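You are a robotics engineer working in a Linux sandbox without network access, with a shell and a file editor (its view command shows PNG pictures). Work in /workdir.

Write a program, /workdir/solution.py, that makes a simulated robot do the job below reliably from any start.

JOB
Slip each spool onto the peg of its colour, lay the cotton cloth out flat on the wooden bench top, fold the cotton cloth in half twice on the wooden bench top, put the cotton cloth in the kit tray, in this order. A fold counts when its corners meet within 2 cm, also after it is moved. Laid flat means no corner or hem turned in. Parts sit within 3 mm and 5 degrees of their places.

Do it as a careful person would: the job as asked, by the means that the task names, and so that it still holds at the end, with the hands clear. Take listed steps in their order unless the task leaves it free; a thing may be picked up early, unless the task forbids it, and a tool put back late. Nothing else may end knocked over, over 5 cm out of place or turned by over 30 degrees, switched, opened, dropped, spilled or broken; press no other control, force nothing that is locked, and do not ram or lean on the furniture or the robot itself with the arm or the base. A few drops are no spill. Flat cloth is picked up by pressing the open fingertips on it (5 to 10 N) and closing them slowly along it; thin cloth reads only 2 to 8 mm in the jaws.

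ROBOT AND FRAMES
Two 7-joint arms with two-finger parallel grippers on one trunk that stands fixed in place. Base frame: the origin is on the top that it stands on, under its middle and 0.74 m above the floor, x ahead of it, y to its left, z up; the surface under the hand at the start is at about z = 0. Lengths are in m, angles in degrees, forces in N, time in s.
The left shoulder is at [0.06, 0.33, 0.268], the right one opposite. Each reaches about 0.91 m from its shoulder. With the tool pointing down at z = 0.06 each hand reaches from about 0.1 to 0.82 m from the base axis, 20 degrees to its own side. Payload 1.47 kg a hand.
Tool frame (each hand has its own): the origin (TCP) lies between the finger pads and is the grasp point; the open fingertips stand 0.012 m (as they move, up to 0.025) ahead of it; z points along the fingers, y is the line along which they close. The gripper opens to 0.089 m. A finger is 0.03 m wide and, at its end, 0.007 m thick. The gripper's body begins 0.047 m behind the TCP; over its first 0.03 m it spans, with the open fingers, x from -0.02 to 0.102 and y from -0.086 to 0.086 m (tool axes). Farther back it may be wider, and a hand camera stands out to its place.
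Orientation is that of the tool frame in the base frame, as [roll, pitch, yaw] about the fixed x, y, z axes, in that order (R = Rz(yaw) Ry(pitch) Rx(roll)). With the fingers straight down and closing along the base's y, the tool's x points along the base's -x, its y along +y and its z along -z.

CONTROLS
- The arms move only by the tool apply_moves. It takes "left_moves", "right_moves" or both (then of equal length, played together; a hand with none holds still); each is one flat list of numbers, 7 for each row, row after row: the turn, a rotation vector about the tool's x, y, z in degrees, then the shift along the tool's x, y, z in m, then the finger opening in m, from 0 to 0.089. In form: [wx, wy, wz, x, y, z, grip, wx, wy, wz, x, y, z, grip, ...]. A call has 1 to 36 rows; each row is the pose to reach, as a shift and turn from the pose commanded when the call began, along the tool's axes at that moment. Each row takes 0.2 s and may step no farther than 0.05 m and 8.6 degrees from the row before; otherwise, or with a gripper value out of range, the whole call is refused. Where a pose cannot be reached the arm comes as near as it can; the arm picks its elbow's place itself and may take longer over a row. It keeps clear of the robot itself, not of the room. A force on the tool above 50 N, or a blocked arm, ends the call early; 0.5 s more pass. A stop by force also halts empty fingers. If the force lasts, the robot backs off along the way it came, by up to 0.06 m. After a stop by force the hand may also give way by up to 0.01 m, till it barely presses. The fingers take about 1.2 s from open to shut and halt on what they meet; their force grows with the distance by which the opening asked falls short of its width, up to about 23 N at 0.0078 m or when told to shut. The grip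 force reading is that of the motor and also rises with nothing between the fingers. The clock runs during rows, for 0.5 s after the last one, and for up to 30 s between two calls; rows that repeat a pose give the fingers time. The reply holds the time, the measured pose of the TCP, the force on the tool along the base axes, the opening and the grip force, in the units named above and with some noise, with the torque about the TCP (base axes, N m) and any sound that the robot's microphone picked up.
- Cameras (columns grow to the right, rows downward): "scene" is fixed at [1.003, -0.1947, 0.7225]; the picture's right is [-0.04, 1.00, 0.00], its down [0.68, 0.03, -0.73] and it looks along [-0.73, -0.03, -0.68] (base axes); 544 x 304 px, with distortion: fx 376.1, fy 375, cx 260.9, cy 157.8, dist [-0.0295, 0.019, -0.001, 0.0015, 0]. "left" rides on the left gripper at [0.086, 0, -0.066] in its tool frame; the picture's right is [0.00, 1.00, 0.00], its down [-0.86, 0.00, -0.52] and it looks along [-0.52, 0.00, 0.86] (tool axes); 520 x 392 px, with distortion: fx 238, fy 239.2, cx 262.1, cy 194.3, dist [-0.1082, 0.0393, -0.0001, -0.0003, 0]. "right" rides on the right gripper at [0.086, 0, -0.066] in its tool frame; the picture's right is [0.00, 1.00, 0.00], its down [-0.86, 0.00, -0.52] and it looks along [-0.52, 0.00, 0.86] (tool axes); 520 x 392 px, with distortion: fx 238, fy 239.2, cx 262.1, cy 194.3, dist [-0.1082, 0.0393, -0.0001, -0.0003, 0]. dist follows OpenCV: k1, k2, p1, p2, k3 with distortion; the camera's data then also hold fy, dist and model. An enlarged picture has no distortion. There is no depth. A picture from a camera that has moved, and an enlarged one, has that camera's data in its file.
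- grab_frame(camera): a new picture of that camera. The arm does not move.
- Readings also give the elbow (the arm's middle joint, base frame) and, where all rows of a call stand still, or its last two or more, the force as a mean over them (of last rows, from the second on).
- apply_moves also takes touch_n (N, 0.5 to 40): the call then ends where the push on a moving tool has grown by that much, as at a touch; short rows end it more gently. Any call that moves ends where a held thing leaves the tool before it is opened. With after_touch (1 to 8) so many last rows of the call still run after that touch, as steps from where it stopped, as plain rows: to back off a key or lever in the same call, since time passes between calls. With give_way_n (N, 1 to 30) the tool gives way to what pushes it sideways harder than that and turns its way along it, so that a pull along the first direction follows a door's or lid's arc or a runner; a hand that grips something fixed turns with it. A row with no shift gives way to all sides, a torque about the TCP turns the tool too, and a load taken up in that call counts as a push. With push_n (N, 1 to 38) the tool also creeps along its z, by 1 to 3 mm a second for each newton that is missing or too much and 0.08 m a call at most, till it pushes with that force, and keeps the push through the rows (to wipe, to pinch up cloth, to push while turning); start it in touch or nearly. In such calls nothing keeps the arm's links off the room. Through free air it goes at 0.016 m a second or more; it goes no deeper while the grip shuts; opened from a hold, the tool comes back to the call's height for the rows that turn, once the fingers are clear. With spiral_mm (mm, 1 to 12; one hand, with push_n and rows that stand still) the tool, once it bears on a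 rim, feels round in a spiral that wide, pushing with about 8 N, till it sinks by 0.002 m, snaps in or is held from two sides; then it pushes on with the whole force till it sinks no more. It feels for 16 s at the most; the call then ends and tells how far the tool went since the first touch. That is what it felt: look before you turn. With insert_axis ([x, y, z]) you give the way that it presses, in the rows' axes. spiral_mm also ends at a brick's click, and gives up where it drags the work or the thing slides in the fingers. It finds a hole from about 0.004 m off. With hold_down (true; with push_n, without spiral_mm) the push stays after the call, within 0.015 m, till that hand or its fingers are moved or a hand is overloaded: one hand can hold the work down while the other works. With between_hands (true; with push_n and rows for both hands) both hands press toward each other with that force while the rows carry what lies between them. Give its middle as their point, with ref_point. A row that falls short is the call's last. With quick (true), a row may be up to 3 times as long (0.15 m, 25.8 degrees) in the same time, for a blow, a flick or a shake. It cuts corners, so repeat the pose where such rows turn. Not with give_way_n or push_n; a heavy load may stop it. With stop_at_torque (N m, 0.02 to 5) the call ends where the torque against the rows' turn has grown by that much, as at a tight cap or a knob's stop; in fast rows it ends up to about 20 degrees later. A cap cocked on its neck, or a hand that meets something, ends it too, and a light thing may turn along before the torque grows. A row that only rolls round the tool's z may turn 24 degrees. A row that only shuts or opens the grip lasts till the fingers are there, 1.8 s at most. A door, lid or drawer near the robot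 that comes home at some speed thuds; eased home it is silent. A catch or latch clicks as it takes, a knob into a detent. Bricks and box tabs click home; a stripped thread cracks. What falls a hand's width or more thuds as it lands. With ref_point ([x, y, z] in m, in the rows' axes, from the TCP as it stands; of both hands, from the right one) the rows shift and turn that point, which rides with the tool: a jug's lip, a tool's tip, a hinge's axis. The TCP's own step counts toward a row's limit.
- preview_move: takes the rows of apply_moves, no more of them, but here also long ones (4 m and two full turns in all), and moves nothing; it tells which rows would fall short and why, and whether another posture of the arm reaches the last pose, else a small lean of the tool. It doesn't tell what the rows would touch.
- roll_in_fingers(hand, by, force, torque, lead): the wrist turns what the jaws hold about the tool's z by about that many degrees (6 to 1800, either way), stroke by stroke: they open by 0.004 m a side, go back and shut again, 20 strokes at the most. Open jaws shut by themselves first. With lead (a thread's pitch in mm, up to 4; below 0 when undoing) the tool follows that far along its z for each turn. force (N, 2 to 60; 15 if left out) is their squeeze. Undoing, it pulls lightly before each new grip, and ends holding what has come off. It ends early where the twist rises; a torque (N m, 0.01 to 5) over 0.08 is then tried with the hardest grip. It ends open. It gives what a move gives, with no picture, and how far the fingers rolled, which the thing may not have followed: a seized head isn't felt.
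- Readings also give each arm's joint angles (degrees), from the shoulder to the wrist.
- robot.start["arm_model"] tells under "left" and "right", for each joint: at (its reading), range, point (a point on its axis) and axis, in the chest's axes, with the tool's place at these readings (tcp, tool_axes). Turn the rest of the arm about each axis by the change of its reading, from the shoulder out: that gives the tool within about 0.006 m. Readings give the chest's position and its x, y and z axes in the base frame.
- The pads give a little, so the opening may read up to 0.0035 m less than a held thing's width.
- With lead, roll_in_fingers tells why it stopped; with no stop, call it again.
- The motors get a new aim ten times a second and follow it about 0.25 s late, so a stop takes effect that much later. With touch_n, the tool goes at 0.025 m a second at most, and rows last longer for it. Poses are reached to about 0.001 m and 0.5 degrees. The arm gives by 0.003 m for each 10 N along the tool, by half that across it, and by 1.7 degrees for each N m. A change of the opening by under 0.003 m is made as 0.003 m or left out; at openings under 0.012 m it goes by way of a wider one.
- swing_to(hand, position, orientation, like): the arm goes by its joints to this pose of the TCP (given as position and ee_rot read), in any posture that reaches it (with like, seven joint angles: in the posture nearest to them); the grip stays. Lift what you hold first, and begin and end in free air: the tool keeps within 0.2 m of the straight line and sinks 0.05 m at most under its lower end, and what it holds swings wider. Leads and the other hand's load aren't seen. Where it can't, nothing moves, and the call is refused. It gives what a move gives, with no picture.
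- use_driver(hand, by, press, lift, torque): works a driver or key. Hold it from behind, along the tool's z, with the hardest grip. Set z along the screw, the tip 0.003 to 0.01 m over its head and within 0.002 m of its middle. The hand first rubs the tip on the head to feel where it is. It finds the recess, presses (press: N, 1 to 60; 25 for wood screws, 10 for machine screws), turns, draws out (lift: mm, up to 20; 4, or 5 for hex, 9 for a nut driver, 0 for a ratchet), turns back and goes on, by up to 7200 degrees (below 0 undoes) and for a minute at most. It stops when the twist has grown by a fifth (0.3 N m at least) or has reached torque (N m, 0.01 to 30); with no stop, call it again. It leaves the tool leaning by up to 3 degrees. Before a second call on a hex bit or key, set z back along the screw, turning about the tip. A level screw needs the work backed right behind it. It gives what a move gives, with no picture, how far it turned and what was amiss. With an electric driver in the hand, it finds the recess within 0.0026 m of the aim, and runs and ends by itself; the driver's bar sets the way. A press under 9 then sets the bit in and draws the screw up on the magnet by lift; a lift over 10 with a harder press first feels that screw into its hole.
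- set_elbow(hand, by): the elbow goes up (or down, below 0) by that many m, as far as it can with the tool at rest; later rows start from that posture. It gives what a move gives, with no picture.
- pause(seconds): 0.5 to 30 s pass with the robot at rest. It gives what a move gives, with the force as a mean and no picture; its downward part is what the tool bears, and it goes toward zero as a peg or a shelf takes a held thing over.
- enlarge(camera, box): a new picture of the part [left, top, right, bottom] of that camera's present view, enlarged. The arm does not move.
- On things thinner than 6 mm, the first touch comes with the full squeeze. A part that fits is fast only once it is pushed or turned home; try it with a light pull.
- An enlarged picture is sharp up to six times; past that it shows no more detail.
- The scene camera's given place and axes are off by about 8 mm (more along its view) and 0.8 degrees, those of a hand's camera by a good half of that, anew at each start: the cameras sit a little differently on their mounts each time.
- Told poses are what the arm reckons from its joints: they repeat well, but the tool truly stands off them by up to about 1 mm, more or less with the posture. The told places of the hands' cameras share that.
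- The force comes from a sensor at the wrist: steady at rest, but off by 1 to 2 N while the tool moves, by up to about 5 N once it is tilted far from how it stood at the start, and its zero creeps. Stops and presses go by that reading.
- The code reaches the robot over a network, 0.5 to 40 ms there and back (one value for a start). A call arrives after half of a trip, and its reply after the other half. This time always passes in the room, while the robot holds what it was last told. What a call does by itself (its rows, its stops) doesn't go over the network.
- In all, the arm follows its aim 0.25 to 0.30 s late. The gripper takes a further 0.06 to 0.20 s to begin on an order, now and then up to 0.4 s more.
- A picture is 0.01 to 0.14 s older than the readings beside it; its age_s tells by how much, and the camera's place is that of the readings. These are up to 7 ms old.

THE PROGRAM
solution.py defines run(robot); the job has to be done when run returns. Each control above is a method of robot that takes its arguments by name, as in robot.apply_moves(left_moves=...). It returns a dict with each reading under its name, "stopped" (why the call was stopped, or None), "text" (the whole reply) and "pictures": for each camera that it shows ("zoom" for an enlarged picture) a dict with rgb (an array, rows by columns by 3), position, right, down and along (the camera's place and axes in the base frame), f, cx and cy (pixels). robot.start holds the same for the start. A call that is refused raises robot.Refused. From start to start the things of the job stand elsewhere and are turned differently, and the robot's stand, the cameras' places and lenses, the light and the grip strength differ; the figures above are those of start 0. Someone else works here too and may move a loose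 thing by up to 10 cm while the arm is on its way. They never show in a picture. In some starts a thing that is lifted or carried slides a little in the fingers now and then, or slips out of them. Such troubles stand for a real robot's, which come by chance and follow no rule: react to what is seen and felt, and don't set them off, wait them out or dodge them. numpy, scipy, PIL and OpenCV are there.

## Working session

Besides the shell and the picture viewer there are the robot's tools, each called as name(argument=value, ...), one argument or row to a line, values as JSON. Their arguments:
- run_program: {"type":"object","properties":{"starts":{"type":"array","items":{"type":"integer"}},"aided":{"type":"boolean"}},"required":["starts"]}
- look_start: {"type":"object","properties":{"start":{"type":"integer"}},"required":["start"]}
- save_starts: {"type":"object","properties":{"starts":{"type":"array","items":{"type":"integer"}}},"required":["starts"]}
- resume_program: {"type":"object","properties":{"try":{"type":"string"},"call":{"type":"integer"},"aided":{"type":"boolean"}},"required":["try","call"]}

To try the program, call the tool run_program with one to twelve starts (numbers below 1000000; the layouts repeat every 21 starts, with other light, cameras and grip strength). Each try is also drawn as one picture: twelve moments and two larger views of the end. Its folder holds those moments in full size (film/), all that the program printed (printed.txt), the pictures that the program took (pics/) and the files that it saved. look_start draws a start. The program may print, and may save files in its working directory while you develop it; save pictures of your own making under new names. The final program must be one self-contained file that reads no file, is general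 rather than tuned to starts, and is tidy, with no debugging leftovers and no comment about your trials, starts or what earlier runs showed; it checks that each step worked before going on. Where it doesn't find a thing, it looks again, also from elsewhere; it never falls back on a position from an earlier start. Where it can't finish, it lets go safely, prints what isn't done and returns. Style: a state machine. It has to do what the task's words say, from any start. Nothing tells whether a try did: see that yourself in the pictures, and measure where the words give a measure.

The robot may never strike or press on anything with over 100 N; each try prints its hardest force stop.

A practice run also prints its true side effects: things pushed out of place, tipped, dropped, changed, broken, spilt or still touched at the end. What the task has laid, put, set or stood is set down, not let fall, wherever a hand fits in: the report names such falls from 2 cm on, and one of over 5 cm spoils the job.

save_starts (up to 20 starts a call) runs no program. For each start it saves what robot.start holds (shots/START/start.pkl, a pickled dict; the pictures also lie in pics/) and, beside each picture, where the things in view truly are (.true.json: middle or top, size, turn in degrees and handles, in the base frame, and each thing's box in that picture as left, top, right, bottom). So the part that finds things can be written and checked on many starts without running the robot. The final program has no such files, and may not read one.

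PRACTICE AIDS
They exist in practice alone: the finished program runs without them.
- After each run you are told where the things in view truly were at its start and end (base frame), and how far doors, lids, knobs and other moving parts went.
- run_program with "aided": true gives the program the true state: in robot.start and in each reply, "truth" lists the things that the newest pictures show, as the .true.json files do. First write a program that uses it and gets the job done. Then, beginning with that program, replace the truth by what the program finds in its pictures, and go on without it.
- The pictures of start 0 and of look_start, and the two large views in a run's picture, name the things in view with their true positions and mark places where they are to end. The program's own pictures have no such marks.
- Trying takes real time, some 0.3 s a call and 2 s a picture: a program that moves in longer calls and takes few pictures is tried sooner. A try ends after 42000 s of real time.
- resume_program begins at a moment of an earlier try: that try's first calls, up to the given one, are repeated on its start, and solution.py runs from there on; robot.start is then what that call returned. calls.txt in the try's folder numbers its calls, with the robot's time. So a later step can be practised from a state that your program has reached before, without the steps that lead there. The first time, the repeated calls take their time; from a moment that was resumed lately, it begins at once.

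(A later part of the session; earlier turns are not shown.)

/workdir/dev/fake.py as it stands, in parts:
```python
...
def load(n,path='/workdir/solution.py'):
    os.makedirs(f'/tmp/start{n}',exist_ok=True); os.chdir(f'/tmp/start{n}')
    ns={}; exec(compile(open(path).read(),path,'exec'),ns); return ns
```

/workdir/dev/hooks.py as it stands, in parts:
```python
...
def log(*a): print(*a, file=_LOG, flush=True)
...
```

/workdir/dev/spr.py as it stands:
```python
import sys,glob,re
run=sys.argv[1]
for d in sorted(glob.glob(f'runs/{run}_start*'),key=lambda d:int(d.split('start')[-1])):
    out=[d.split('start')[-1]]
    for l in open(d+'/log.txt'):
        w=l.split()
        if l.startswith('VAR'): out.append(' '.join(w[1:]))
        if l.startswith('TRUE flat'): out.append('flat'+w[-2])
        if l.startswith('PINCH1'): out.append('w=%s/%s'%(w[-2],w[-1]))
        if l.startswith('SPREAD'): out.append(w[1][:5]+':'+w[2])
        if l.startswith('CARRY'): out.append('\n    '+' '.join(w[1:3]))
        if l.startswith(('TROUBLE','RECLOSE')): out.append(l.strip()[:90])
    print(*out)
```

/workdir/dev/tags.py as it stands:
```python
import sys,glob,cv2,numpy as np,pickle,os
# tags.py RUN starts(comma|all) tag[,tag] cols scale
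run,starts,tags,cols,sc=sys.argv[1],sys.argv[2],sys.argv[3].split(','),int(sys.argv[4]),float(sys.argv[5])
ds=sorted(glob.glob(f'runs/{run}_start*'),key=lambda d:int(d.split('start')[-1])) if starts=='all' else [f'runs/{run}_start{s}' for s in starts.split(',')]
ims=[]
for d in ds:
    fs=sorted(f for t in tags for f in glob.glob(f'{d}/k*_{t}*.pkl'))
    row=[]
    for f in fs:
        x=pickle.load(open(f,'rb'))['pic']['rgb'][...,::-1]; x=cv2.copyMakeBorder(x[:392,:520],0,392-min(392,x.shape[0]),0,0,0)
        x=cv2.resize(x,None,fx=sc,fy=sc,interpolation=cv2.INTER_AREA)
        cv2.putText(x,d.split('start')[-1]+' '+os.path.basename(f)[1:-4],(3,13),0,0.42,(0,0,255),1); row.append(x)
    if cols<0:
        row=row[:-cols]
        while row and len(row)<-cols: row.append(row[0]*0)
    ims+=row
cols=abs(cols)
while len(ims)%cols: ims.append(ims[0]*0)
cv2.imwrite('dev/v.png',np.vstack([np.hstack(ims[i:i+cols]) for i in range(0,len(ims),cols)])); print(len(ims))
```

run_program(
  starts=[20,41,62,83,104,125,146,167,188,209,230,251],
  aided=true,
)

```text
start 20: the program ran to its end; ended at 182 s after 65 calls; force stops 0; side effects: none; picture: runs/024_start20/film.png
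truly, at the start (base frame, m): twine spool middle [0.507, 0.232, 0.027], turned 170.0 degrees; twine spool middle [0.514, 0.332, 0.027], turned 170.0 degrees; twine spool middle [0.38, 0.264, 0.027], turned 170.0 degrees; twine spool middle [0.422, 0.358, 0.027], turned 170.0 degrees; cotton cloth middle [0.284, -0.3, 0.026], its own corners [[0.187, -0.368, 0.001], [0.284, -0.344, 0.02], [0.389, -0.386, 0.002], [0.233, -0.181, 0.001]], 28% lying open; wooden bench top top [0.218, 0.18, 0.0], turned 90.0 degrees; kit tray top [0.458, 0.3, 0.006], turned -10.0 degrees; kit tray middle [0.463, 0.331, 0.025], turned -10.0 degrees
truly, at the end (base frame, m): twine spool middle [0.507, 0.232, 0.027], turned 170.0 degrees; twine spool middle [0.514, 0.332, 0.027], turned 170.0 degrees; twine spool middle [0.38, 0.264, 0.027], turned 170.0 degrees; twine spool middle [0.422, 0.358, 0.027], turned 170.0 degrees; cotton cloth middle [0.411, -0.052, 0.005], its own corners [[0.324, -0.112, 0.001], [0.345, -0.124, 0.023], [0.335, -0.155, 0.004], [0.325, -0.123, 0.001]], 27% lying open; wooden bench top top [0.218, 0.18, 0.0], turned 90.0 degrees; kit tray top [0.458, 0.3, 0.006], turned -10.0 degrees

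start 41: the program ran to its end; ended at 147 s after 54 calls; force stops 0; side effects: none; picture: runs/024_start41/film.png
truly, at the start (base frame, m): twine spool middle [0.507, 0.232, 0.027], turned 170.0 degrees; twine spool middle [0.514, 0.332, 0.027], turned 170.0 degrees; twine spool middle [0.38, 0.264, 0.027], turned 170.0 degrees; twine spool middle [0.422, 0.358, 0.027], turned 170.0 degrees; cotton cloth middle [0.284, -0.3, 0.026], its own corners [[0.187, -0.368, 0.001], [0.284, -0.344, 0.02], [0.389, -0.386, 0.002], [0.233, -0.181, 0.001]], 28% lying open; wooden bench top top [0.218, 0.18, 0.0], turned 90.0 degrees; kit tray top [0.458, 0.3, 0.006], turned -10.0 degrees; kit tray middle [0.463, 0.331, 0.025], turned -10.0 degrees
truly, at the end (base frame, m): twine spool middle [0.507, 0.232, 0.027], turned 170.0 degrees; twine spool middle [0.514, 0.332, 0.027], turned 170.0 degrees; twine spool middle [0.38, 0.264, 0.027], turned 170.0 degrees; twine spool middle [0.422, 0.358, 0.027], turned 170.0 degrees; cotton cloth middle [0.409, -0.049, 0.004], its own corners [[0.325, -0.115, 0.001], [0.322, -0.122, 0.013], [0.331, -0.155, 0.001], [0.334, -0.124, 0.001]], 29% lying open; wooden bench top top [0.218, 0.18, 0.0], turned 90.0 degrees; kit tray top [0.458, 0.3, 0.006], turned -10.0 degrees

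start 62: the program ran to its end; ended at 196 s after 72 calls; force stops 0; side effects: none; picture: runs/024_start62/film.png
truly, at the start (base frame, m): twine spool middle [0.507, 0.232, 0.027], turned 170.0 degrees; twine spool middle [0.514, 0.332, 0.027], turned 170.0 degrees; twine spool middle [0.38, 0.264, 0.027], turned 170.0 degrees; twine spool middle [0.422, 0.358, 0.027], turned 170.0 degrees; cotton cloth middle [0.284, -0.3, 0.026], its own corners [[0.187, -0.368, 0.001], [0.284, -0.344, 0.02], [0.389, -0.386, 0.002], [0.233, -0.181, 0.001]], 28% lying open; wooden bench top top [0.218, 0.18, 0.0], turned 90.0 degrees; kit tray top [0.458, 0.3, 0.006], turned -10.0 degrees; kit tray middle [0.463, 0.331, 0.025], turned -10.0 degrees
truly, at the end (base frame, m): twine spool middle [0.507, 0.232, 0.027], turned 170.0 degrees; twine spool middle [0.514, 0.332, 0.027], turned 170.0 degrees; twine spool middle [0.38, 0.264, 0.027], turned 170.0 degrees; twine spool middle [0.422, 0.358, 0.027], turned 170.0 degrees; cotton cloth middle [0.417, -0.052, 0.004], its own corners [[0.328, -0.122, 0.001], [0.333, -0.129, 0.008], [0.366, -0.161, 0.001], [0.333, -0.132, 0.001]], 26% lying open; wooden bench top top [0.218, 0.18, 0.0], turned 90.0 degrees; kit tray top [0.458, 0.3, 0.006], turned -10.0 degrees

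start 83: the program ran to its end; ended at 162 s after 63 calls; force stops 0; side effects: none; picture: runs/024_start83/film.png
truly, at the start (base frame, m): twine spool middle [0.507, 0.232, 0.027], turned 170.0 degrees; twine spool middle [0.514, 0.332, 0.027], turned 170.0 degrees; twine spool middle [0.38, 0.264, 0.027], turned 170.0 degrees; twine spool middle [0.422, 0.358, 0.027], turned 170.0 degrees; cotton cloth middle [0.284, -0.3, 0.026], its own corners [[0.187, -0.368, 0.001], [0.284, -0.344, 0.02], [0.389, -0.386, 0.002], [0.233, -0.181, 0.001]], 28% lying open; wooden bench top top [0.218, 0.18, 0.0], turned 90.0 degrees; kit tray top [0.458, 0.3, 0.006], turned -10.0 degrees; kit tray middle [0.463, 0.331, 0.025], turned -10.0 degrees
truly, at the end (base frame, m): twine spool middle [0.507, 0.232, 0.027], turned 170.0 degrees; twine spool middle [0.514, 0.332, 0.027], turned 170.0 degrees; twine spool middle [0.38, 0.264, 0.027], turned 170.0 degrees; twine spool middle [0.422, 0.358, 0.027], turned 170.0 degrees; cotton cloth middle [0.413, -0.054, 0.004], its own corners [[0.329, -0.115, 0.001], [0.327, -0.13, 0.021], [0.332, -0.152, 0.001], [0.333, -0.125, 0.001]], 26% lying open; wooden bench top top [0.218, 0.18, 0.0], turned 90.0 degrees; kit tray top [0.458, 0.3, 0.006], turned -10.0 degrees

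start 104: the program ran to its end; ended at 166 s after 62 calls; force stops 0; side effects: none; picture: runs/024_start104/film.png
truly, at the start (base frame, m): twine spool middle [0.507, 0.232, 0.027], turned 170.0 degrees; twine spool middle [0.514, 0.332, 0.027], turned 170.0 degrees; twine spool middle [0.38, 0.264, 0.027], turned 170.0 degrees; twine spool middle [0.422, 0.358, 0.027], turned 170.0 degrees; cotton cloth middle [0.284, -0.3, 0.026], its own corners [[0.187, -0.368, 0.001], [0.284, -0.344, 0.02], [0.389, -0.386, 0.002], [0.233, -0.181, 0.001]], 28% lying open; wooden bench top top [0.218, 0.18, 0.0], turned 90.0 degrees; kit tray top [0.458, 0.3, 0.006], turned -10.0 degrees; kit tray middle [0.463, 0.331, 0.025], turned -10.0 degrees
truly, at the end (base frame, m): twine spool middle [0.507, 0.232, 0.027], turned 170.0 degrees; twine spool middle [0.514, 0.332, 0.027], turned 170.0 degrees; twine spool middle [0.38, 0.264, 0.027], turned 170.0 degrees; twine spool middle [0.422, 0.358, 0.027], turned 170.0 degrees; cotton cloth middle [0.425, -0.051, 0.006], its own corners [[0.315, -0.089, 0.001], [0.311, -0.104, 0.011], [0.4, -0.188, 0.001], [0.401, -0.164, 0.001]], 31% lying open; wooden bench top top [0.218, 0.18, 0.0], turned 90.0 degrees; kit tray top [0.458, 0.3, 0.006], turned -10.0 degrees

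start 125: the program ran to its end; ended at 178 s after 70 calls; force stops 0; side effects: none; picture: runs/024_start125/film.png
truly, at the start (base frame, m): twine spool middle [0.507, 0.232, 0.027], turned 170.0 degrees; twine spool middle [0.514, 0.332, 0.027], turned 170.0 degrees; twine spool middle [0.38, 0.264, 0.027], turned 170.0 degrees; twine spool middle [0.422, 0.358, 0.027], turned 170.0 degrees; cotton cloth middle [0.284, -0.3, 0.026], its own corners [[0.187, -0.368, 0.001], [0.284, -0.344, 0.02], [0.389, -0.386, 0.002], [0.233, -0.181, 0.001]], 28% lying open; wooden bench top top [0.218, 0.18, 0.0], turned 90.0 degrees; kit tray top [0.458, 0.3, 0.006], turned -10.0 degrees; kit tray middle [0.463, 0.331, 0.025], turned -10.0 degrees
truly, at the end (base frame, m): twine spool middle [0.507, 0.232, 0.027], turned 170.0 degrees; twine spool middle [0.514, 0.332, 0.027], turned 170.0 degrees; twine spool middle [0.38, 0.264, 0.027], turned 170.0 degrees; twine spool middle [0.422, 0.358, 0.027], turned 170.0 degrees; cotton cloth middle [0.414, -0.053, 0.004], its own corners [[0.332, -0.123, 0.001], [0.316, -0.114, 0.012], [0.342, -0.161, 0.001], [0.346, -0.132, 0.001]], 27% lying open; wooden bench top top [0.218, 0.18, 0.0], turned 90.0 degrees; kit tray top [0.458, 0.3, 0.006], turned -10.0 degrees

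start 146: the program ran to its end; ended at 158 s after 55 calls; force stops 0; side effects: none; picture: runs/024_start146/film.png
truly, at the start (base frame, m): twine spool middle [0.507, 0.232, 0.027], turned 170.0 degrees; twine spool middle [0.514, 0.332, 0.027], turned 170.0 degrees; twine spool middle [0.38, 0.264, 0.027], turned 170.0 degrees; twine spool middle [0.422, 0.358, 0.027], turned 170.0 degrees; cotton cloth middle [0.284, -0.3, 0.026], its own corners [[0.187, -0.368, 0.001], [0.284, -0.344, 0.02], [0.389, -0.386, 0.002], [0.233, -0.181, 0.001]], 28% lying open; wooden bench top top [0.218, 0.18, 0.0], turned 90.0 degrees; kit tray top [0.458, 0.3, 0.006], turned -10.0 degrees; kit tray middle [0.463, 0.331, 0.025], turned -10.0 degrees
truly, at the end (base frame, m): twine spool middle [0.507, 0.232, 0.027], turned 170.0 degrees; twine spool middle [0.514, 0.332, 0.027], turned 170.0 degrees; twine spool middle [0.38, 0.264, 0.027], turned 170.0 degrees; twine spool middle [0.422, 0.358, 0.027], turned 170.0 degrees; cotton cloth middle [0.411, -0.042, 0.005], its own corners [[0.324, -0.108, 0.001], [0.312, -0.107, 0.02], [0.334, -0.1, 0.002], [0.337, -0.117, 0.002]], 26% lying open; wooden bench top top [0.218, 0.18, 0.0], turned 90.0 degrees; kit tray top [0.458, 0.3, 0.006], turned -10.0 degrees

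start 167: the program ran to its end; ended at 148 s after 54 calls; force stops 0; side effects: none; picture: runs/024_start167/film.png
truly, at the start (base frame, m): twine spool middle [0.507, 0.232, 0.027], turned 170.0 degrees; twine spool middle [0.514, 0.332, 0.027], turned 170.0 degrees; twine spool middle [0.38, 0.264, 0.027], turned 170.0 degrees; twine spool middle [0.422, 0.358, 0.027], turned 170.0 degrees; cotton cloth middle [0.284, -0.3, 0.026], its own corners [[0.187, -0.368, 0.001], [0.284, -0.344, 0.02], [0.389, -0.386, 0.002], [0.233, -0.181, 0.001]], 28% lying open; wooden bench top top [0.218, 0.18, 0.0], turned 90.0 degrees; kit tray top [0.458, 0.3, 0.006], turned -10.0 degrees; kit tray middle [0.463, 0.331, 0.025], turned -10.0 degrees
truly, at the end (base frame, m): twine spool middle [0.507, 0.232, 0.027], turned 170.0 degrees; twine spool middle [0.514, 0.332, 0.027], turned 170.0 degrees; twine spool middle [0.38, 0.264, 0.027], turned 170.0 degrees; twine spool middle [0.422, 0.358, 0.027], turned 170.0 degrees; cotton cloth middle [0.413, -0.037, 0.004], its own corners [[0.324, -0.09, 0.001], [0.325, -0.129, 0.004], [0.326, -0.102, 0.001], [0.331, -0.102, 0.002]], 27% lying open; wooden bench top top [0.218, 0.18, 0.0], turned 90.0 degrees; kit tray top [0.458, 0.3, 0.006], turned -10.0 degrees

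start 188: the program ran to its end; ended at 159 s after 66 calls; force stops 0; side effects: none; picture: runs/024_start188/film.png
truly, at the start (base frame, m): twine spool middle [0.507, 0.232, 0.027], turned 170.0 degrees; twine spool middle [0.514, 0.332, 0.027], turned 170.0 degrees; twine spool middle [0.38, 0.264, 0.027], turned 170.0 degrees; twine spool middle [0.422, 0.358, 0.027], turned 170.0 degrees; cotton cloth middle [0.284, -0.3, 0.026], its own corners [[0.187, -0.368, 0.001], [0.284, -0.344, 0.02], [0.389, -0.386, 0.002], [0.233, -0.181, 0.001]], 28% lying open; wooden bench top top [0.218, 0.18, 0.0], turned 90.0 degrees; kit tray top [0.458, 0.3, 0.006], turned -10.0 degrees; kit tray middle [0.463, 0.331, 0.025], turned -10.0 degrees
truly, at the end (base frame, m): twine spool middle [0.507, 0.232, 0.027], turned 170.0 degrees; twine spool middle [0.514, 0.332, 0.027], turned 170.0 degrees; twine spool middle [0.38, 0.264, 0.027], turned 170.0 degrees; twine spool middle [0.422, 0.358, 0.027], turned 170.0 degrees; cotton cloth middle [0.411, -0.042, 0.004], its own corners [[0.33, -0.11, 0.001], [0.308, -0.1, 0.016], [0.31, -0.126, 0.002], [0.354, -0.131, 0.001]], 28% lying open; wooden bench top top [0.218, 0.18, 0.0], turned 90.0 degrees; kit tray top [0.458, 0.3, 0.006], turned -10.0 degrees

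start 209: the program ran to its end; ended at 198 s after 73 calls; force stops 0; side effects: none; picture: runs/024_start209/film.png
truly, at the start (base frame, m): twine spool middle [0.507, 0.232, 0.027], turned 170.0 degrees; twine spool middle [0.514, 0.332, 0.027], turned 170.0 degrees; twine spool middle [0.38, 0.264, 0.027], turned 170.0 degrees; twine spool middle [0.422, 0.358, 0.027], turned 170.0 degrees; cotton cloth middle [0.284, -0.3, 0.026], its own corners [[0.187, -0.368, 0.001], [0.284, -0.344, 0.02], [0.389, -0.386, 0.002], [0.233, -0.181, 0.001]], 28% lying open; wooden bench top top [0.218, 0.18, 0.0], turned 90.0 degrees; kit tray top [0.458, 0.3, 0.006], turned -10.0 degrees; kit tray middle [0.463, 0.331, 0.025], turned -10.0 degrees
truly, at the end (base frame, m): twine spool middle [0.507, 0.232, 0.027], turned 170.0 degrees; twine spool middle [0.514, 0.332, 0.027], turned 170.0 degrees; twine spool middle [0.38, 0.264, 0.027], turned 170.0 degrees; twine spool middle [0.422, 0.358, 0.027], turned 170.0 degrees; cotton cloth middle [0.416, -0.032, 0.005], its own corners [[0.33, -0.112, 0.001], [0.331, -0.106, 0.012], [0.334, -0.112, 0.005], [0.334, -0.115, 0.001]], 24% lying open; wooden bench top top [0.218, 0.18, 0.0], turned 90.0 degrees; kit tray top [0.458, 0.3, 0.006], turned -10.0 degrees

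start 230: the program ran to its end; ended at 198 s after 72 calls; force stops 0; side effects: none; picture: runs/024_start230/film.png
truly, at the start (base frame, m): twine spool middle [0.507, 0.232, 0.027], turned 170.0 degrees; twine spool middle [0.514, 0.332, 0.027], turned 170.0 degrees; twine spool middle [0.38, 0.264, 0.027], turned 170.0 degrees; twine spool middle [0.422, 0.358, 0.027], turned 170.0 degrees; cotton cloth middle [0.284, -0.3, 0.026], its own corners [[0.187, -0.368, 0.001], [0.284, -0.344, 0.02], [0.389, -0.386, 0.002], [0.233, -0.181, 0.001]], 28% lying open; wooden bench top top [0.218, 0.18, 0.0], turned 90.0 degrees; kit tray top [0.458, 0.3, 0.006], turned -10.0 degrees; kit tray middle [0.463, 0.331, 0.025], turned -10.0 degrees
truly, at the end (base frame, m): twine spool middle [0.507, 0.232, 0.027], turned 170.0 degrees; twine spool middle [0.514, 0.332, 0.027], turned 170.0 degrees; twine spool middle [0.38, 0.264, 0.027], turned 170.0 degrees; twine spool middle [0.422, 0.358, 0.027], turned 170.0 degrees; cotton cloth middle [0.424, -0.031, 0.005], its own corners [[0.333, -0.106, 0.001], [0.339, -0.107, 0.01], [0.385, -0.147, 0.001], [0.353, -0.117, 0.001]], 26% lying open; wooden bench top top [0.218, 0.18, 0.0], turned 90.0 degrees; kit tray top [0.458, 0.3, 0.006], turned -10.0 degrees

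start 251: the program ran to its end; ended at 176 s after 70 calls; force stops 0; side effects: none; picture: runs/024_start251/film.png
truly, at the start (base frame, m): twine spool middle [0.507, 0.232, 0.027], turned 170.0 degrees; twine spool middle [0.514, 0.332, 0.027], turned 170.0 degrees; twine spool middle [0.38, 0.264, 0.027], turned 170.0 degrees; twine spool middle [0.422, 0.358, 0.027], turned 170.0 degrees; cotton cloth middle [0.284, -0.3, 0.026], its own corners [[0.187, -0.368, 0.001], [0.284, -0.344, 0.02], [0.389, -0.386, 0.002], [0.233, -0.181, 0.001]], 28% lying open; kit tray top [0.458, 0.3, 0.006], turned -10.0 degrees; kit tray middle [0.463, 0.331, 0.025], turned -10.0 degrees
truly, at the end (base frame, m): twine spool middle [0.507, 0.232, 0.027], turned 170.0 degrees; twine spool middle [0.514, 0.332, 0.027], turned 170.0 degrees; twine spool middle [0.38, 0.264, 0.027], turned 170.0 degrees; twine spool middle [0.422, 0.358, 0.027], turned 170.0 degrees; cotton cloth middle [0.413, -0.044, 0.004], its own corners [[0.322, -0.09, 0.001], [0.309, -0.112, 0.01], [0.319, -0.131, 0.002], [0.356, -0.134, 0.001]], 28% lying open; wooden bench top top [0.218, 0.18, 0.0], turned 90.0 degrees; kit tray top [0.458, 0.3, 0.006], turned -10.0 degrees
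```

```bash
cd /workdir; python3 dev/spr.py 024; cat > dev/offs.py <<'EOF'
import sys,glob,numpy as np
run=sys.argv[1]; tags=sys.argv[2].split(',')
for d in sorted(glob.glob(f'runs/{run}_start*'),key=lambda d:int(d.split('start')[-1])):
    out=[]
    for l in open(d+'/log.txt'):
        w=l.split()
        if l.startswith('TRUE ') and w[1] in tags:
            c=np.array([[float(x) for x in p.split(',')] for p in w[4:8]]).astype(int)[[1,2,3,0]]
            out.append('%s y%s x%s'%(w[1],','.join(map(str,c[:,1])),','.join(map(str,c[:,0]))))
    print(d.split('start')[-1],' | '.join(out))
EOF
python3 dev/offs.py 024 fold1,j1off; python3 dev/offs.py 024 down2,jxoff; python3 dev/offs.py 024 fold2,jy160,jy140,jyoff;  python3 dev/tags.py 024 20,41,83,146,209 fold2,jyl,jyr,fold3 -4 0.75
```

```text
20 flat0.97 fold1:6 both j1=0 fwd=0 w=0.0044/4.0 w=0.0027/14.0 down2:48 fold2:47 jy170:46 jy160:46 jy150:49 jy140:49 jyoff:44
41 flat0.96 fold1:10 single j1=0 fwd=0 w=0.0041/9.9 w=0.0043/27.7 down2:44 fold2:44 jy170:37 jy160:39 jy150:42 jy140:42 jyoff:40
62 flat1.0 fold1:7 across j1=0 fwd=0 w=0.0088/27.1 w=0.0027/8.9 down2:56 jx180:52 jx170:50 jxoff:52 fold2:52 jy170:36 jy160:30 jy150:30 jy140:31 jyoff:54
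83 flat0.99 fold1:16 both j1=1 fwd=0 j1352:353 j1342:342 j1off:353 fold1:13 w=0.0039/9.3 w=0.0037/26.9 down2:26 fold2:27 jy170:24 jy160:24 jy150:25 jy140:27 jyoff:37
104 flat0.96 fold1:12 single j1=1 fwd=0 j1352:351 j1342:342 j1off:351 fold1:10 w=0.0028/28.4 w=0.0028/4.6 down2:110 fold2:114 jy170:116 jy160:116 jy150:117 jy140:124 jyoff:130
125 flat0.99 fold1:16 across j1=1 fwd=0 j1352:352 j1342:342 j1off:355 fold1:16 w=0.0029/28.4 w=0.0045/5.4 down2:47 jx180:55 jx170:55 jxoff:50 fold2:50 jy170:49 jy160:50 jy150:47 jy140:50 jyoff:55
146 flat0.98 fold1:16 both j1=0 fwd=1 w=0.0045/7.4 w=0.0035/28.0 down2:28 fold2:28 jy170:31 jy160:35 jy150:38 jy140:41 jyoff:32
167 flat0.97 fold1:13 single j1=0 fwd=1 w=0.0029/22.2 w=0.0043/21.6 down2:44 fold2:44 jy170:34 jy160:33 jy150:32 jy140:33 jyoff:39
188 flat0.99 fold1:15 across j1=0 fwd=1 w=0.0031/21.9 w=0.004/4.2 down2:60 jx180:52 jx170:49 jxoff:58 fold2:58 jy170:56 jy160:52 jy150:49 jy140:47 jyoff:57
209 flat0.98 fold1:10 both j1=1 fwd=1 j1352:350 j1342:339 j1off:349 fold1:8 w=0.0036/27.2 w=0.0068/16.5 down2:13 fold2:12 jy170:12 jy160:13 jy150:14 jy140:17 jyoff:15
230 flat0.96 fold1:8 single j1=1 fwd=1 j1352:348 j1342:336 j1off:349 fold1:8 w=0.0035/27.8 w=0.0038/10.1 down2:67 fold2:65 jy170:61 jy160:57 jy150:60 jy140:60 jyoff:66
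251 flat0.96 fold1:13 across j1=1 fwd=1 j1352:352 j1342:342 j1off:351 fold1:12 w=0.0033/27.1 w=0.0033/27.0 down2:53 jx180:52 jx170:51 jxoff:54 fold2:54 jy170:55 jy160:51 jy150:43 jy140:44 jyoff:56
20 fold1 y-245,-248,102,104 x369,373,367,370
41 fold1 y-247,-253,97,103 x372,373,370,371
62 fold1 y-244,-249,105,110 x369,371,367,368
83 fold1 y-248,-260,98,102 x373,369,370,370 | j1off y-246,-254,96,99 x373,369,369,370
104 fold1 y-247,-254,91,103 x373,372,368,369 | j1off y-245,-251,90,100 x372,371,367,368
125 fold1 y-246,-259,99,104 x371,368,370,370 | j1off y-244,-254,96,101 x371,369,369,370
146 fold1 y-246,-259,98,103 x372,372,367,368
167 fold1 y-248,-257,96,101 x374,375,368,369
188 fold1 y-247,-260,96,103 x372,370,368,369
209 fold1 y-251,-250,103,106 x381,374,369,369 | j1off y-248,-246,99,101 x379,373,367,368
230 fold1 y-242,-247,103,111 x370,371,371,369 | j1off y-238,-241,101,108 x370,371,371,368
251 fold1 y-245,-254,99,105 x373,374,369,370 | j1off y-243,-249,98,102 x372,373,368,369
20 down2 y-142,-167,-132,-119 x342,326,325,324
41 down2 y-131,-168,-135,-124 x319,326,332,323
62 down2 y-132,-170,-136,-127 x328,358,330,322 | jxoff y-132,-170,-136,-126 x330,360,332,332
83 down2 y-147,-139,-138,-127 x331,331,335,329
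104 down2 y-118,-162,-174,-101 x310,384,397,315
125 down2 y-122,-164,-141,-125 x312,328,342,328 | jxoff y-124,-171,-140,-125 x318,330,345,331
146 down2 y-137,-139,-139,-124 x313,332,339,325
167 down2 y-165,-140,-135,-123 x332,329,333,325
188 down2 y-116,-144,-151,-128 x305,308,353,328 | jxoff y-116,-142,-150,-127 x308,309,353,332
209 down2 y-122,-129,-128,-123 x329,333,334,330
230 down2 y-131,-169,-141,-125 x338,381,351,331
251 down2 y-125,-143,-142,-101 x316,323,359,326 | jxoff y-104,-120,-124,-78 x308,316,349,320
20 fold2 y-143,-167,-133,-120 x342,327,326,324 | jy160 y-124,-160,-133,-120 x352,339,325,324 | jy140 y-103,-144,-121,-110 x357,343,328,324 | jyoff y-124,-155,-123,-112 x345,335,325,324
41 fold2 y-132,-168,-135,-124 x319,326,333,323 | jy160 y-117,-144,-134,-124 x323,330,333,324 | jy140 y-103,-128,-116,-115 x325,333,333,325 | jyoff y-122,-155,-124,-115 x322,331,334,325
62 fold2 y-132,-170,-136,-126 x330,360,332,332 | jy160 y-132,-137,-137,-126 x332,359,332,331 | jy140 y-119,-116,-117,-116 x336,359,333,328 | jyoff y-129,-161,-132,-122 x333,366,333,328
83 fold2 y-149,-139,-139,-128 x332,331,335,329 | jy160 y-138,-136,-133,-125 x333,332,336,328 | jy140 y-123,-119,-122,-112 x335,331,338,330 | jyoff y-130,-152,-125,-115 x327,332,333,329
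104 fold2 y-116,-163,-175,-96 x308,382,396,314 | jy160 y-116,-168,-172,-96 x310,386,401,314 | jy140 y-104,-176,-159,-88 x312,402,409,315 | jyoff y-104,-188,-164,-89 x311,400,401,315
125 fold2 y-124,-171,-140,-125 x318,330,345,331 | jy160 y-125,-165,-139,-126 x319,345,347,332 | jy140 y-110,-146,-120,-121 x318,347,346,332 | jyoff y-114,-161,-132,-123 x316,342,346,332
146 fold2 y-136,-138,-138,-124 x313,332,339,325 | jy160 y-122,-114,-129,-121 x317,335,342,325 | jy140 y-99,-92,-107,-108 x316,334,341,324 | jyoff y-107,-100,-117,-108 x312,334,337,324
167 fold2 y-164,-139,-135,-122 x332,329,333,325 | jy160 y-143,-118,-125,-113 x337,329,333,324 | jy140 y-120,-95,-101,-89 x336,329,332,324 | jyoff y-129,-102,-102,-90 x325,326,331,324
188 fold2 y-116,-142,-150,-127 x308,309,353,332 | jy160 y-110,-139,-129,-122 x309,316,354,330 | jy140 y-100,-126,-111,-109 x311,318,354,330 | jyoff y-100,-126,-131,-110 x308,310,354,330
209 fold2 y-123,-130,-129,-123 x331,333,334,330 | jy160 y-121,-126,-127,-122 x332,335,335,330 | jy140 y-102,-108,-111,-107 x331,335,336,330 | jyoff y-106,-112,-115,-112 x331,334,334,330
230 fold2 y-127,-168,-140,-126 x337,382,351,332 | jy160 y-123,-154,-129,-122 x339,379,355,332 | jy140 y-103,-140,-108,-105 x339,382,354,333 | jyoff y-107,-147,-117,-106 x339,385,353,333
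251 fold2 y-104,-120,-124,-78 x308,316,349,320 | jy160 y-113,-128,-128,-88 x312,322,353,322 | jy140 y-108,-115,-108,-88 x316,329,354,323 | jyoff y-112,-131,-134,-90 x309,319,356,322
20
```

View /workdir/dev/v.png

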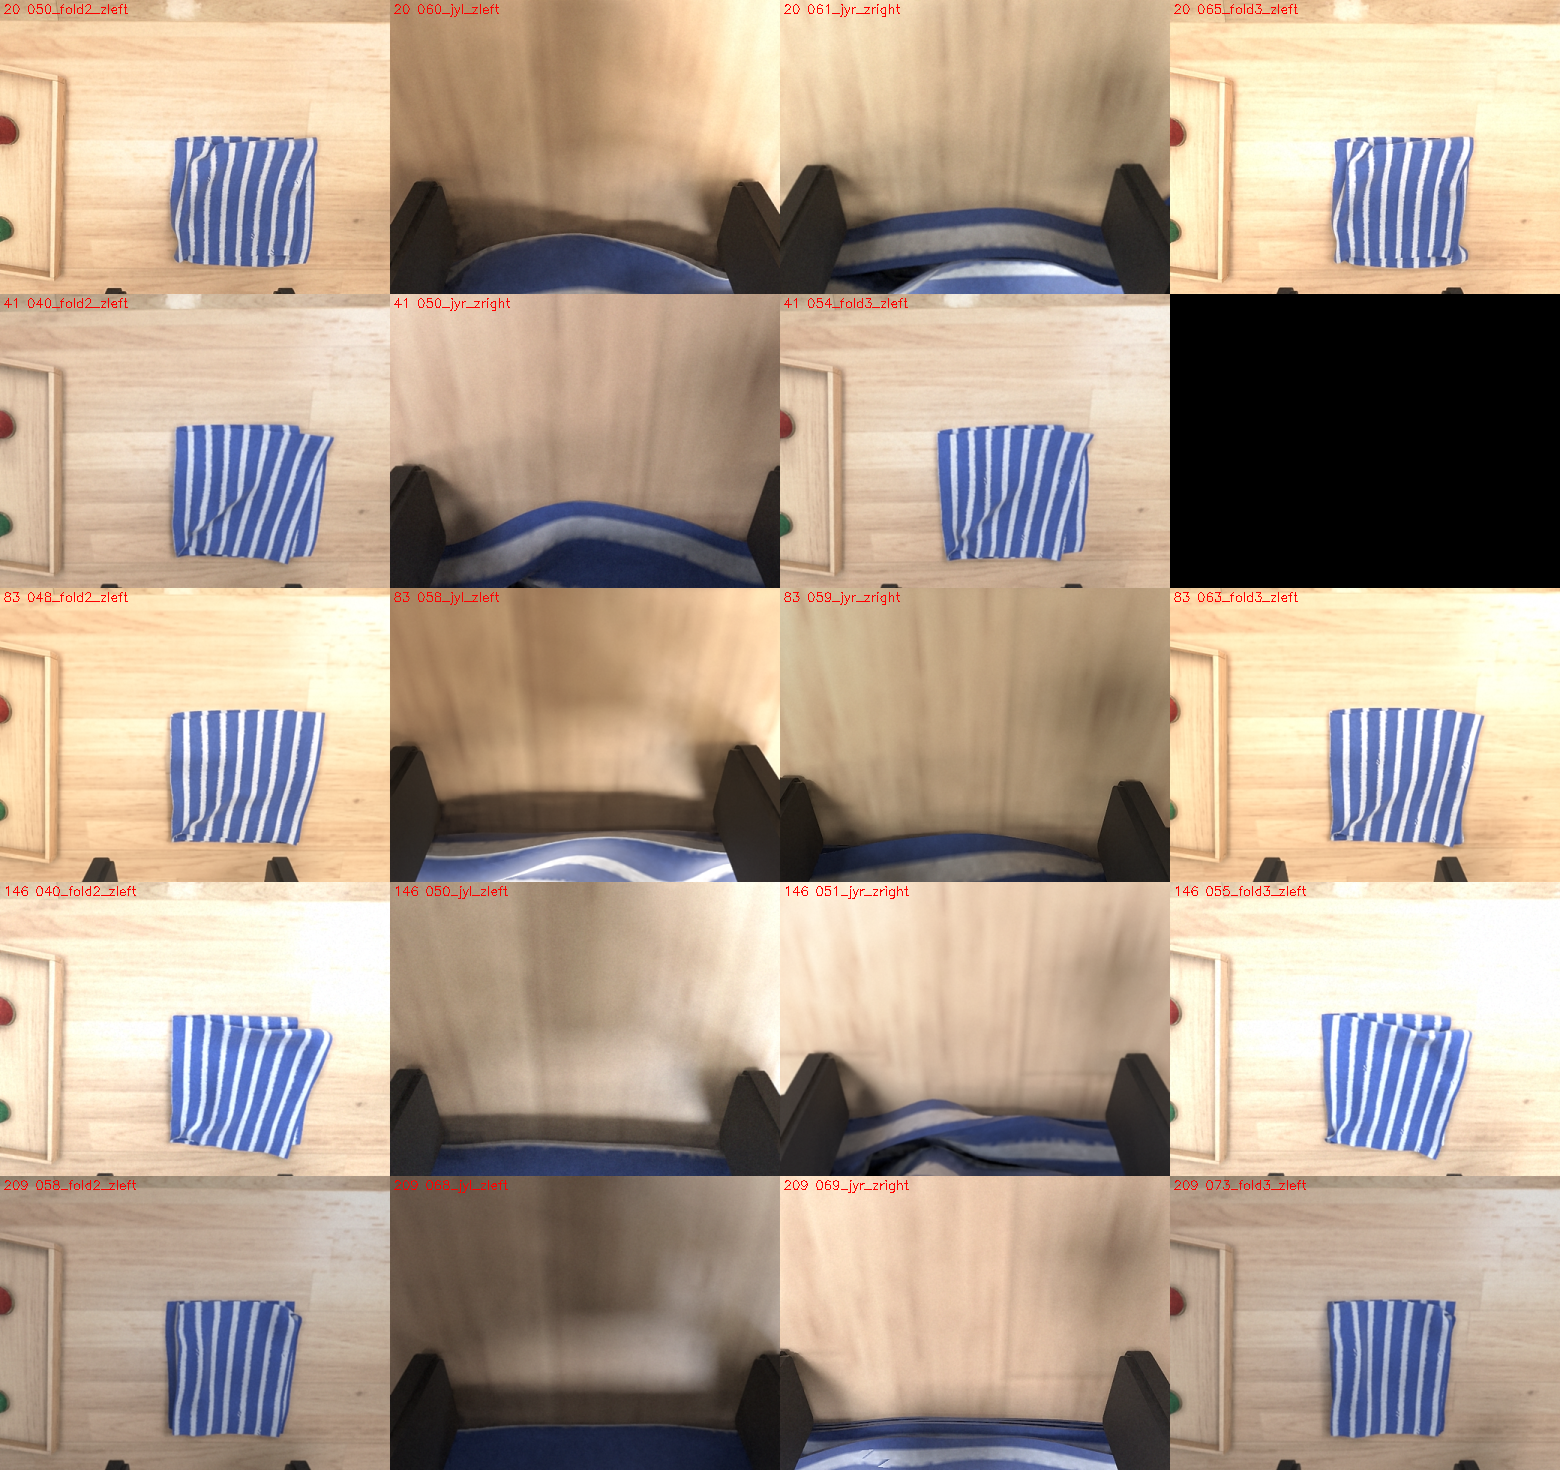

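```bash
cd /workdir
python3 - <<'EOF'
import pickle,glob,cv2,numpy as np
ims=[]
for r,s in (('024',41),('024',146),('024',83),('023',62),('023',146),('024',209)):
    f=sorted(glob.glob(f'runs/{r}_start{s}/k*_fold2*.pkl'))[0]
    x=pickle.load(open(f,'rb'))['pic']['rgb'][...,::-1]
    ims.append(cv2.resize(x[150:385,215:460],None,fx=2.1,fy=2.1,interpolation=cv2.INTER_CUBIC))
cv2.imwrite('dev/v.png',np.vstack([np.hstack(ims[:3]),np.hstack(ims[3:])]))
EOF
```

```text
(no output)
```

View /workdir/dev/v.png

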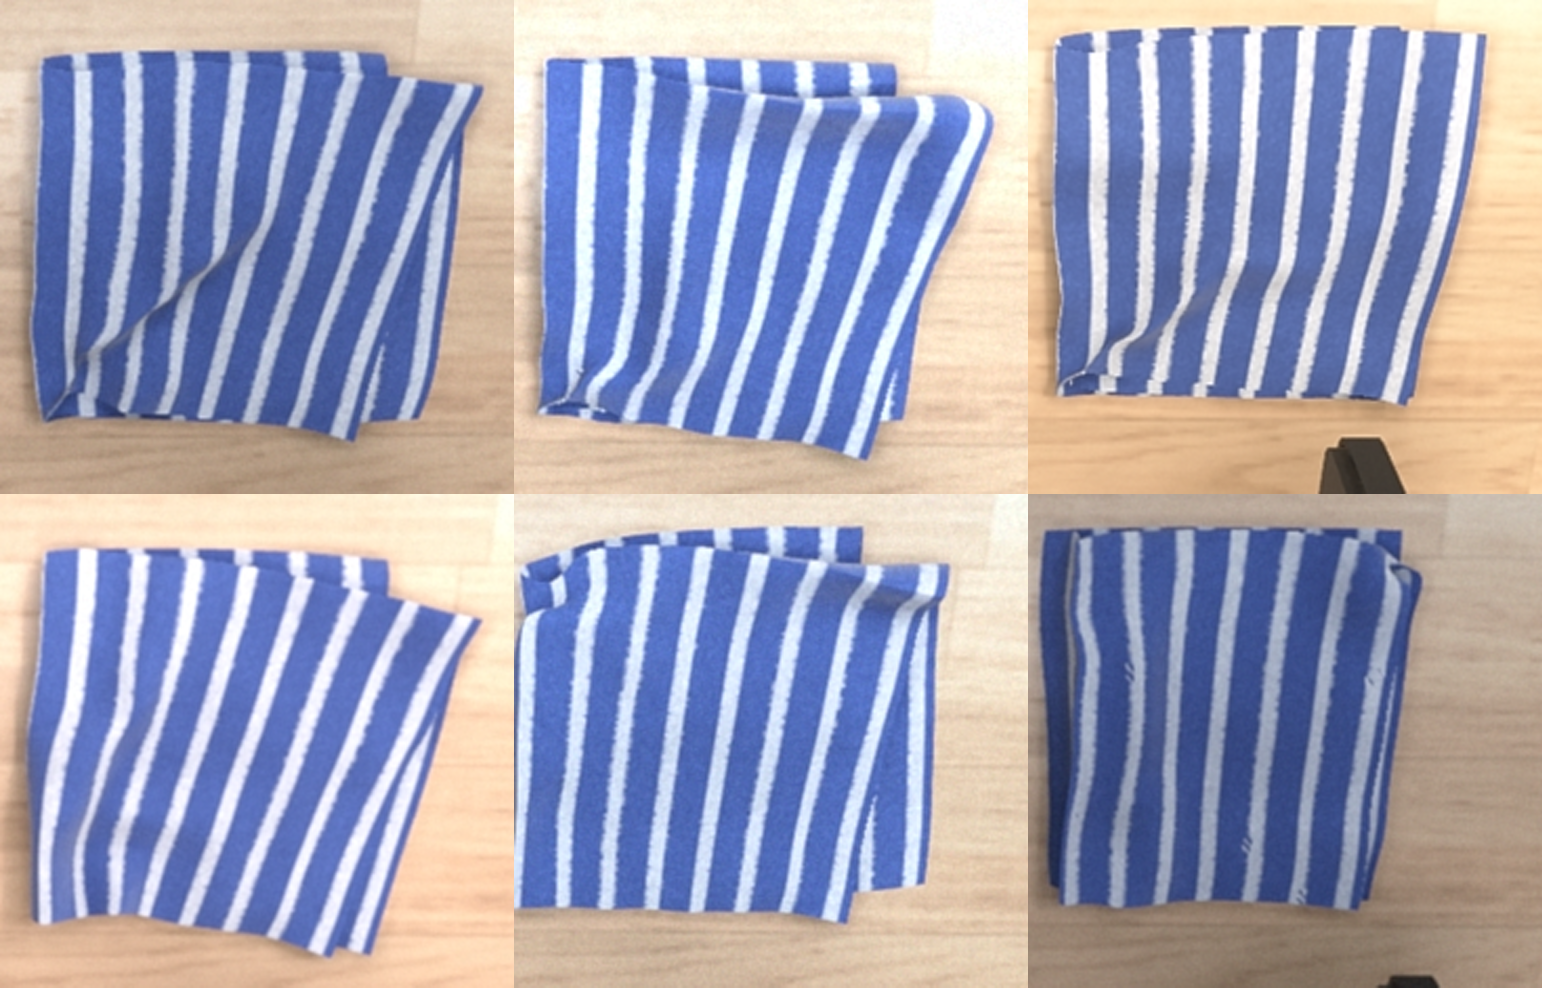

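```bash
cd /workdir; python3 - <<'EOF'
import pickle,glob,cv2,numpy as np
ims=[]
for r,s,t in (('023',146,'ar'),('023',167,'ar'),('023',188,'ar'),('023',230,'ar'),('023',251,'ar'),('023',209,'ar')):
    f=sorted(glob.glob(f'runs/{r}_start{s}/k*_{t}*.pkl'))[0]
    x=pickle.load(open(f,'rb'))['pic']['rgb'][...,::-1]
    y=x[100:390,100:420].astype(np.float32)/255; y=(y**0.6*255).astype(np.uint8)
    ims.append(cv2.resize(y,None,fx=1.65,fy=1.65,interpolation=cv2.INTER_CUBIC))
cv2.imwrite('dev/v.png',np.vstack([np.hstack(ims[:3]),np.hstack(ims[3:])]))
EOF
```

```text
(no output)
```

View /workdir/dev/v.png

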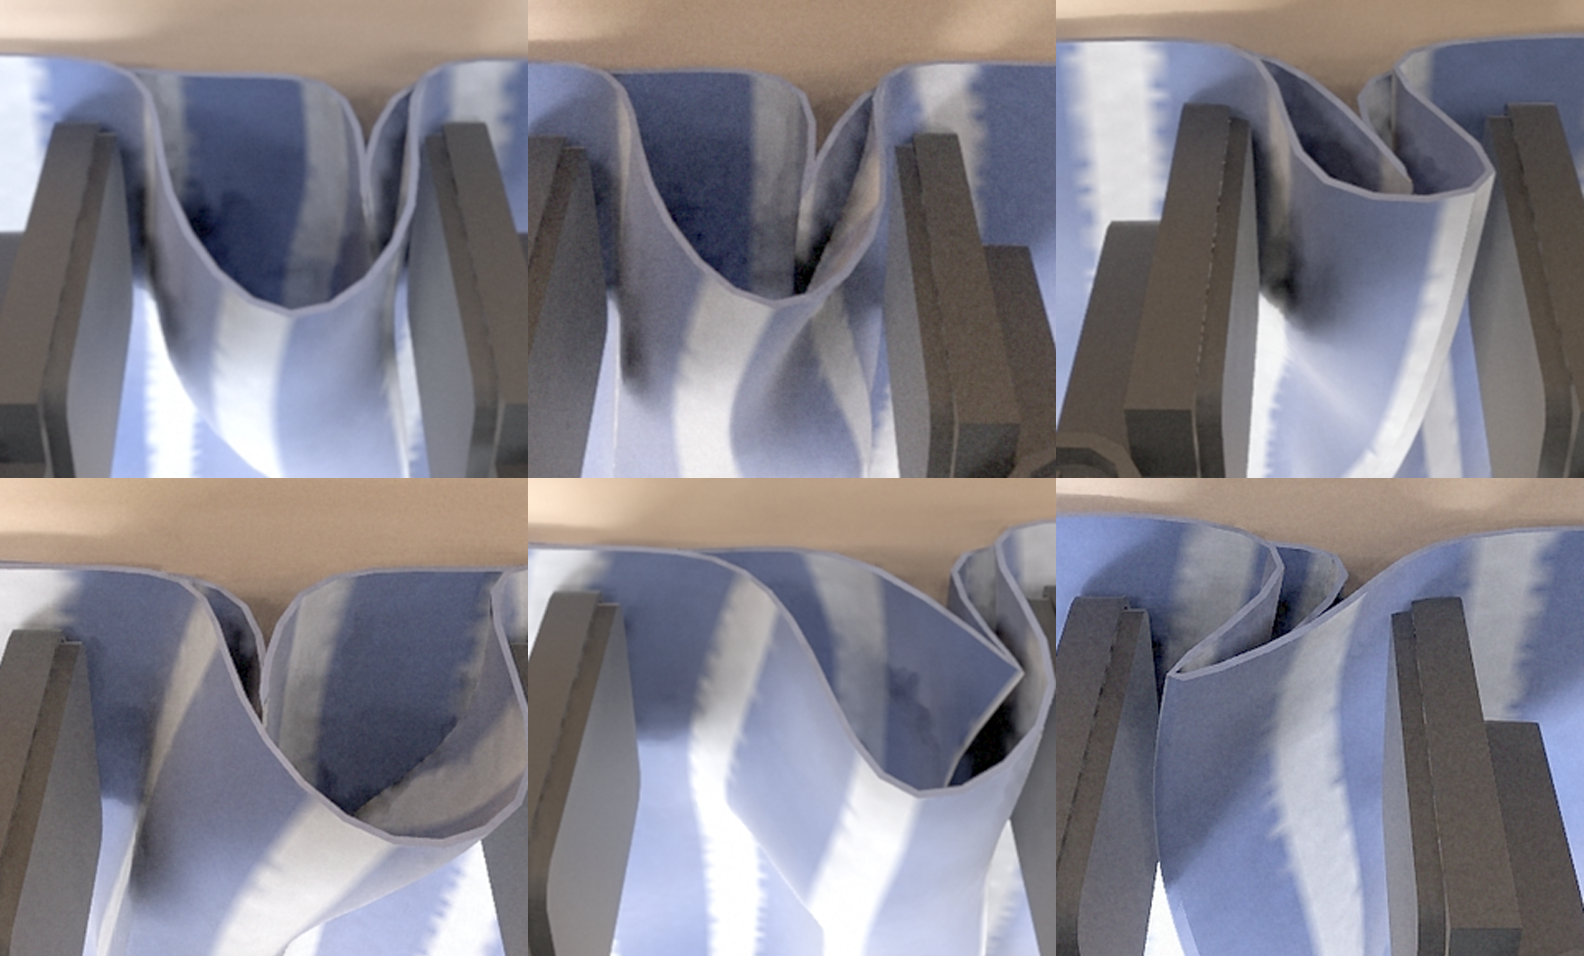

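```bash
cd /workdir; python3 - <<'EOF'
import glob,numpy as np
S=[]
for f in glob.glob('runs/02[1-4]_start*/log.txt'):
    for l in open(f):
        w=l.split()
        if l.startswith('TRUE flat') and float(w[-2])>=0.98:
            c=np.array([[float(x) for x in p.split(',')] for p in w[4:8]])
            S.append([np.linalg.norm(c[i]-c[(i+1)%4]) for i in range(4)]+[np.linalg.norm(c[0]-c[2]),np.linalg.norm(c[1]-c[3]),float(w[-2])])
S=np.array(S); print(len(S)); print(np.percentile(S,[10,50,90,100],axis=0).round(2))
EOF
grep -h "^TRUE flat" runs/024_start*/log.txt | cut -d' ' -f5-; cat dev/geo.py; python3 -c "
import json;d=json.load(open('shots/20/pics/000_scene.true.json'));print([t for t in d['things'] if 'cloth' in t['name']])"
```

```text
33
[[345.61 347.3  351.28 353.19 501.77 487.47   0.98]
 [346.49 350.12 355.46 355.02 504.43 490.98   0.99]
 [352.41 352.83 357.27 356.05 505.74 493.93   1.  ]
 [355.65 356.32 358.31 357.05 507.72 497.7    1.  ]]
270,109,1 284,-237,10 629,-231,1 626,107,1 0.96 0.017
270,112,1 286,-234,10 635,-235,1 624,121,1 0.99 0.01
270,111,1 286,-235,10 637,-233,1 624,122,1 0.98 0.01
269,103,1 293,-243,10 640,-227,-4 625,117,1 0.97 0.018
271,111,1 288,-234,10 635,-236,1 626,120,1 0.99 0.01
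199,99,1 214,-242,6 567,-230,1 554,117,1 0.97 0.017
201,99,1 217,-254,8 566,-228,1 542,122,1 0.98 0.015
211,106,1 218,-240,4 569,-245,1 568,102,1 0.96 0.018
271,104,1 294,-243,10 640,-223,-4 625,119,1 0.96 0.018
276,107,1 294,-239,10 641,-226,-6 630,114,1 0.96 0.017
197,105,1 208,-248,7 560,-241,1 553,109,1 1.0 0.007
272,110,1 286,-236,10 637,-239,1 626,118,1 0.99 0.01
import numpy as np, cv2, pickle, glob
def project(pic, P):
    P=np.asarray(P,float); d=P-pic['position']
    z=d@pic['along']; x=(d@pic['right'])/z; y=(d@pic['down'])/z
    if 'dist' in pic:
        k1,k2,p1,p2,k3=pic['dist']; r2=x*x+y*y; f=1+r2*(k1+r2*(k2+r2*k3))
        x,y=x*f+2*p1*x*y+p2*(r2+2*x*x), y*f+p1*(r2+2*y*y)+2*p2*x*y
    return np.stack([pic['cx']+pic['f']*x, pic['cy']+pic.get('fy',pic['f'])*y],-1)
def top(pic,c,half,res,z=0.0,yaw=0):
    n=int(2*half/res); a=(np.arange(n)-n/2+0.5)*res
    U,V=np.meshgrid(-a,-a,indexing='ij'); cs,sn=np.cos(np.radians(yaw)),np.sin(np.radians(yaw))
    P=np.stack([c[0]+U*cs-V*sn,c[1]+U*sn+V*cs,np.full_like(U,z)],-1)
    uv=project(pic,P).astype(np.float32)
    return cv2.remap(pic['rgb'],uv[...,0],uv[...,1],cv2.INTER_CUBIC)
[{'name': 'cotton cloth', 'centre': [0.284, -0.3, 0.026], 'corners': [[0.403, -0.237, 0.005], [0.233, -0.181, 0.001], [0.187, -0.368, 0.001], [0.389, -0.386, 0.002]], 'top_z': 0.084, 'own_corners': [[0.187, -0.368, 0.001], [0.284, -0.344, 0.02], [0.389, -0.386, 0.002], [0.233, -0.181, 0.001]], 'lies_open': 0.28, 'box': [91, 142, 183, 211]}]
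```

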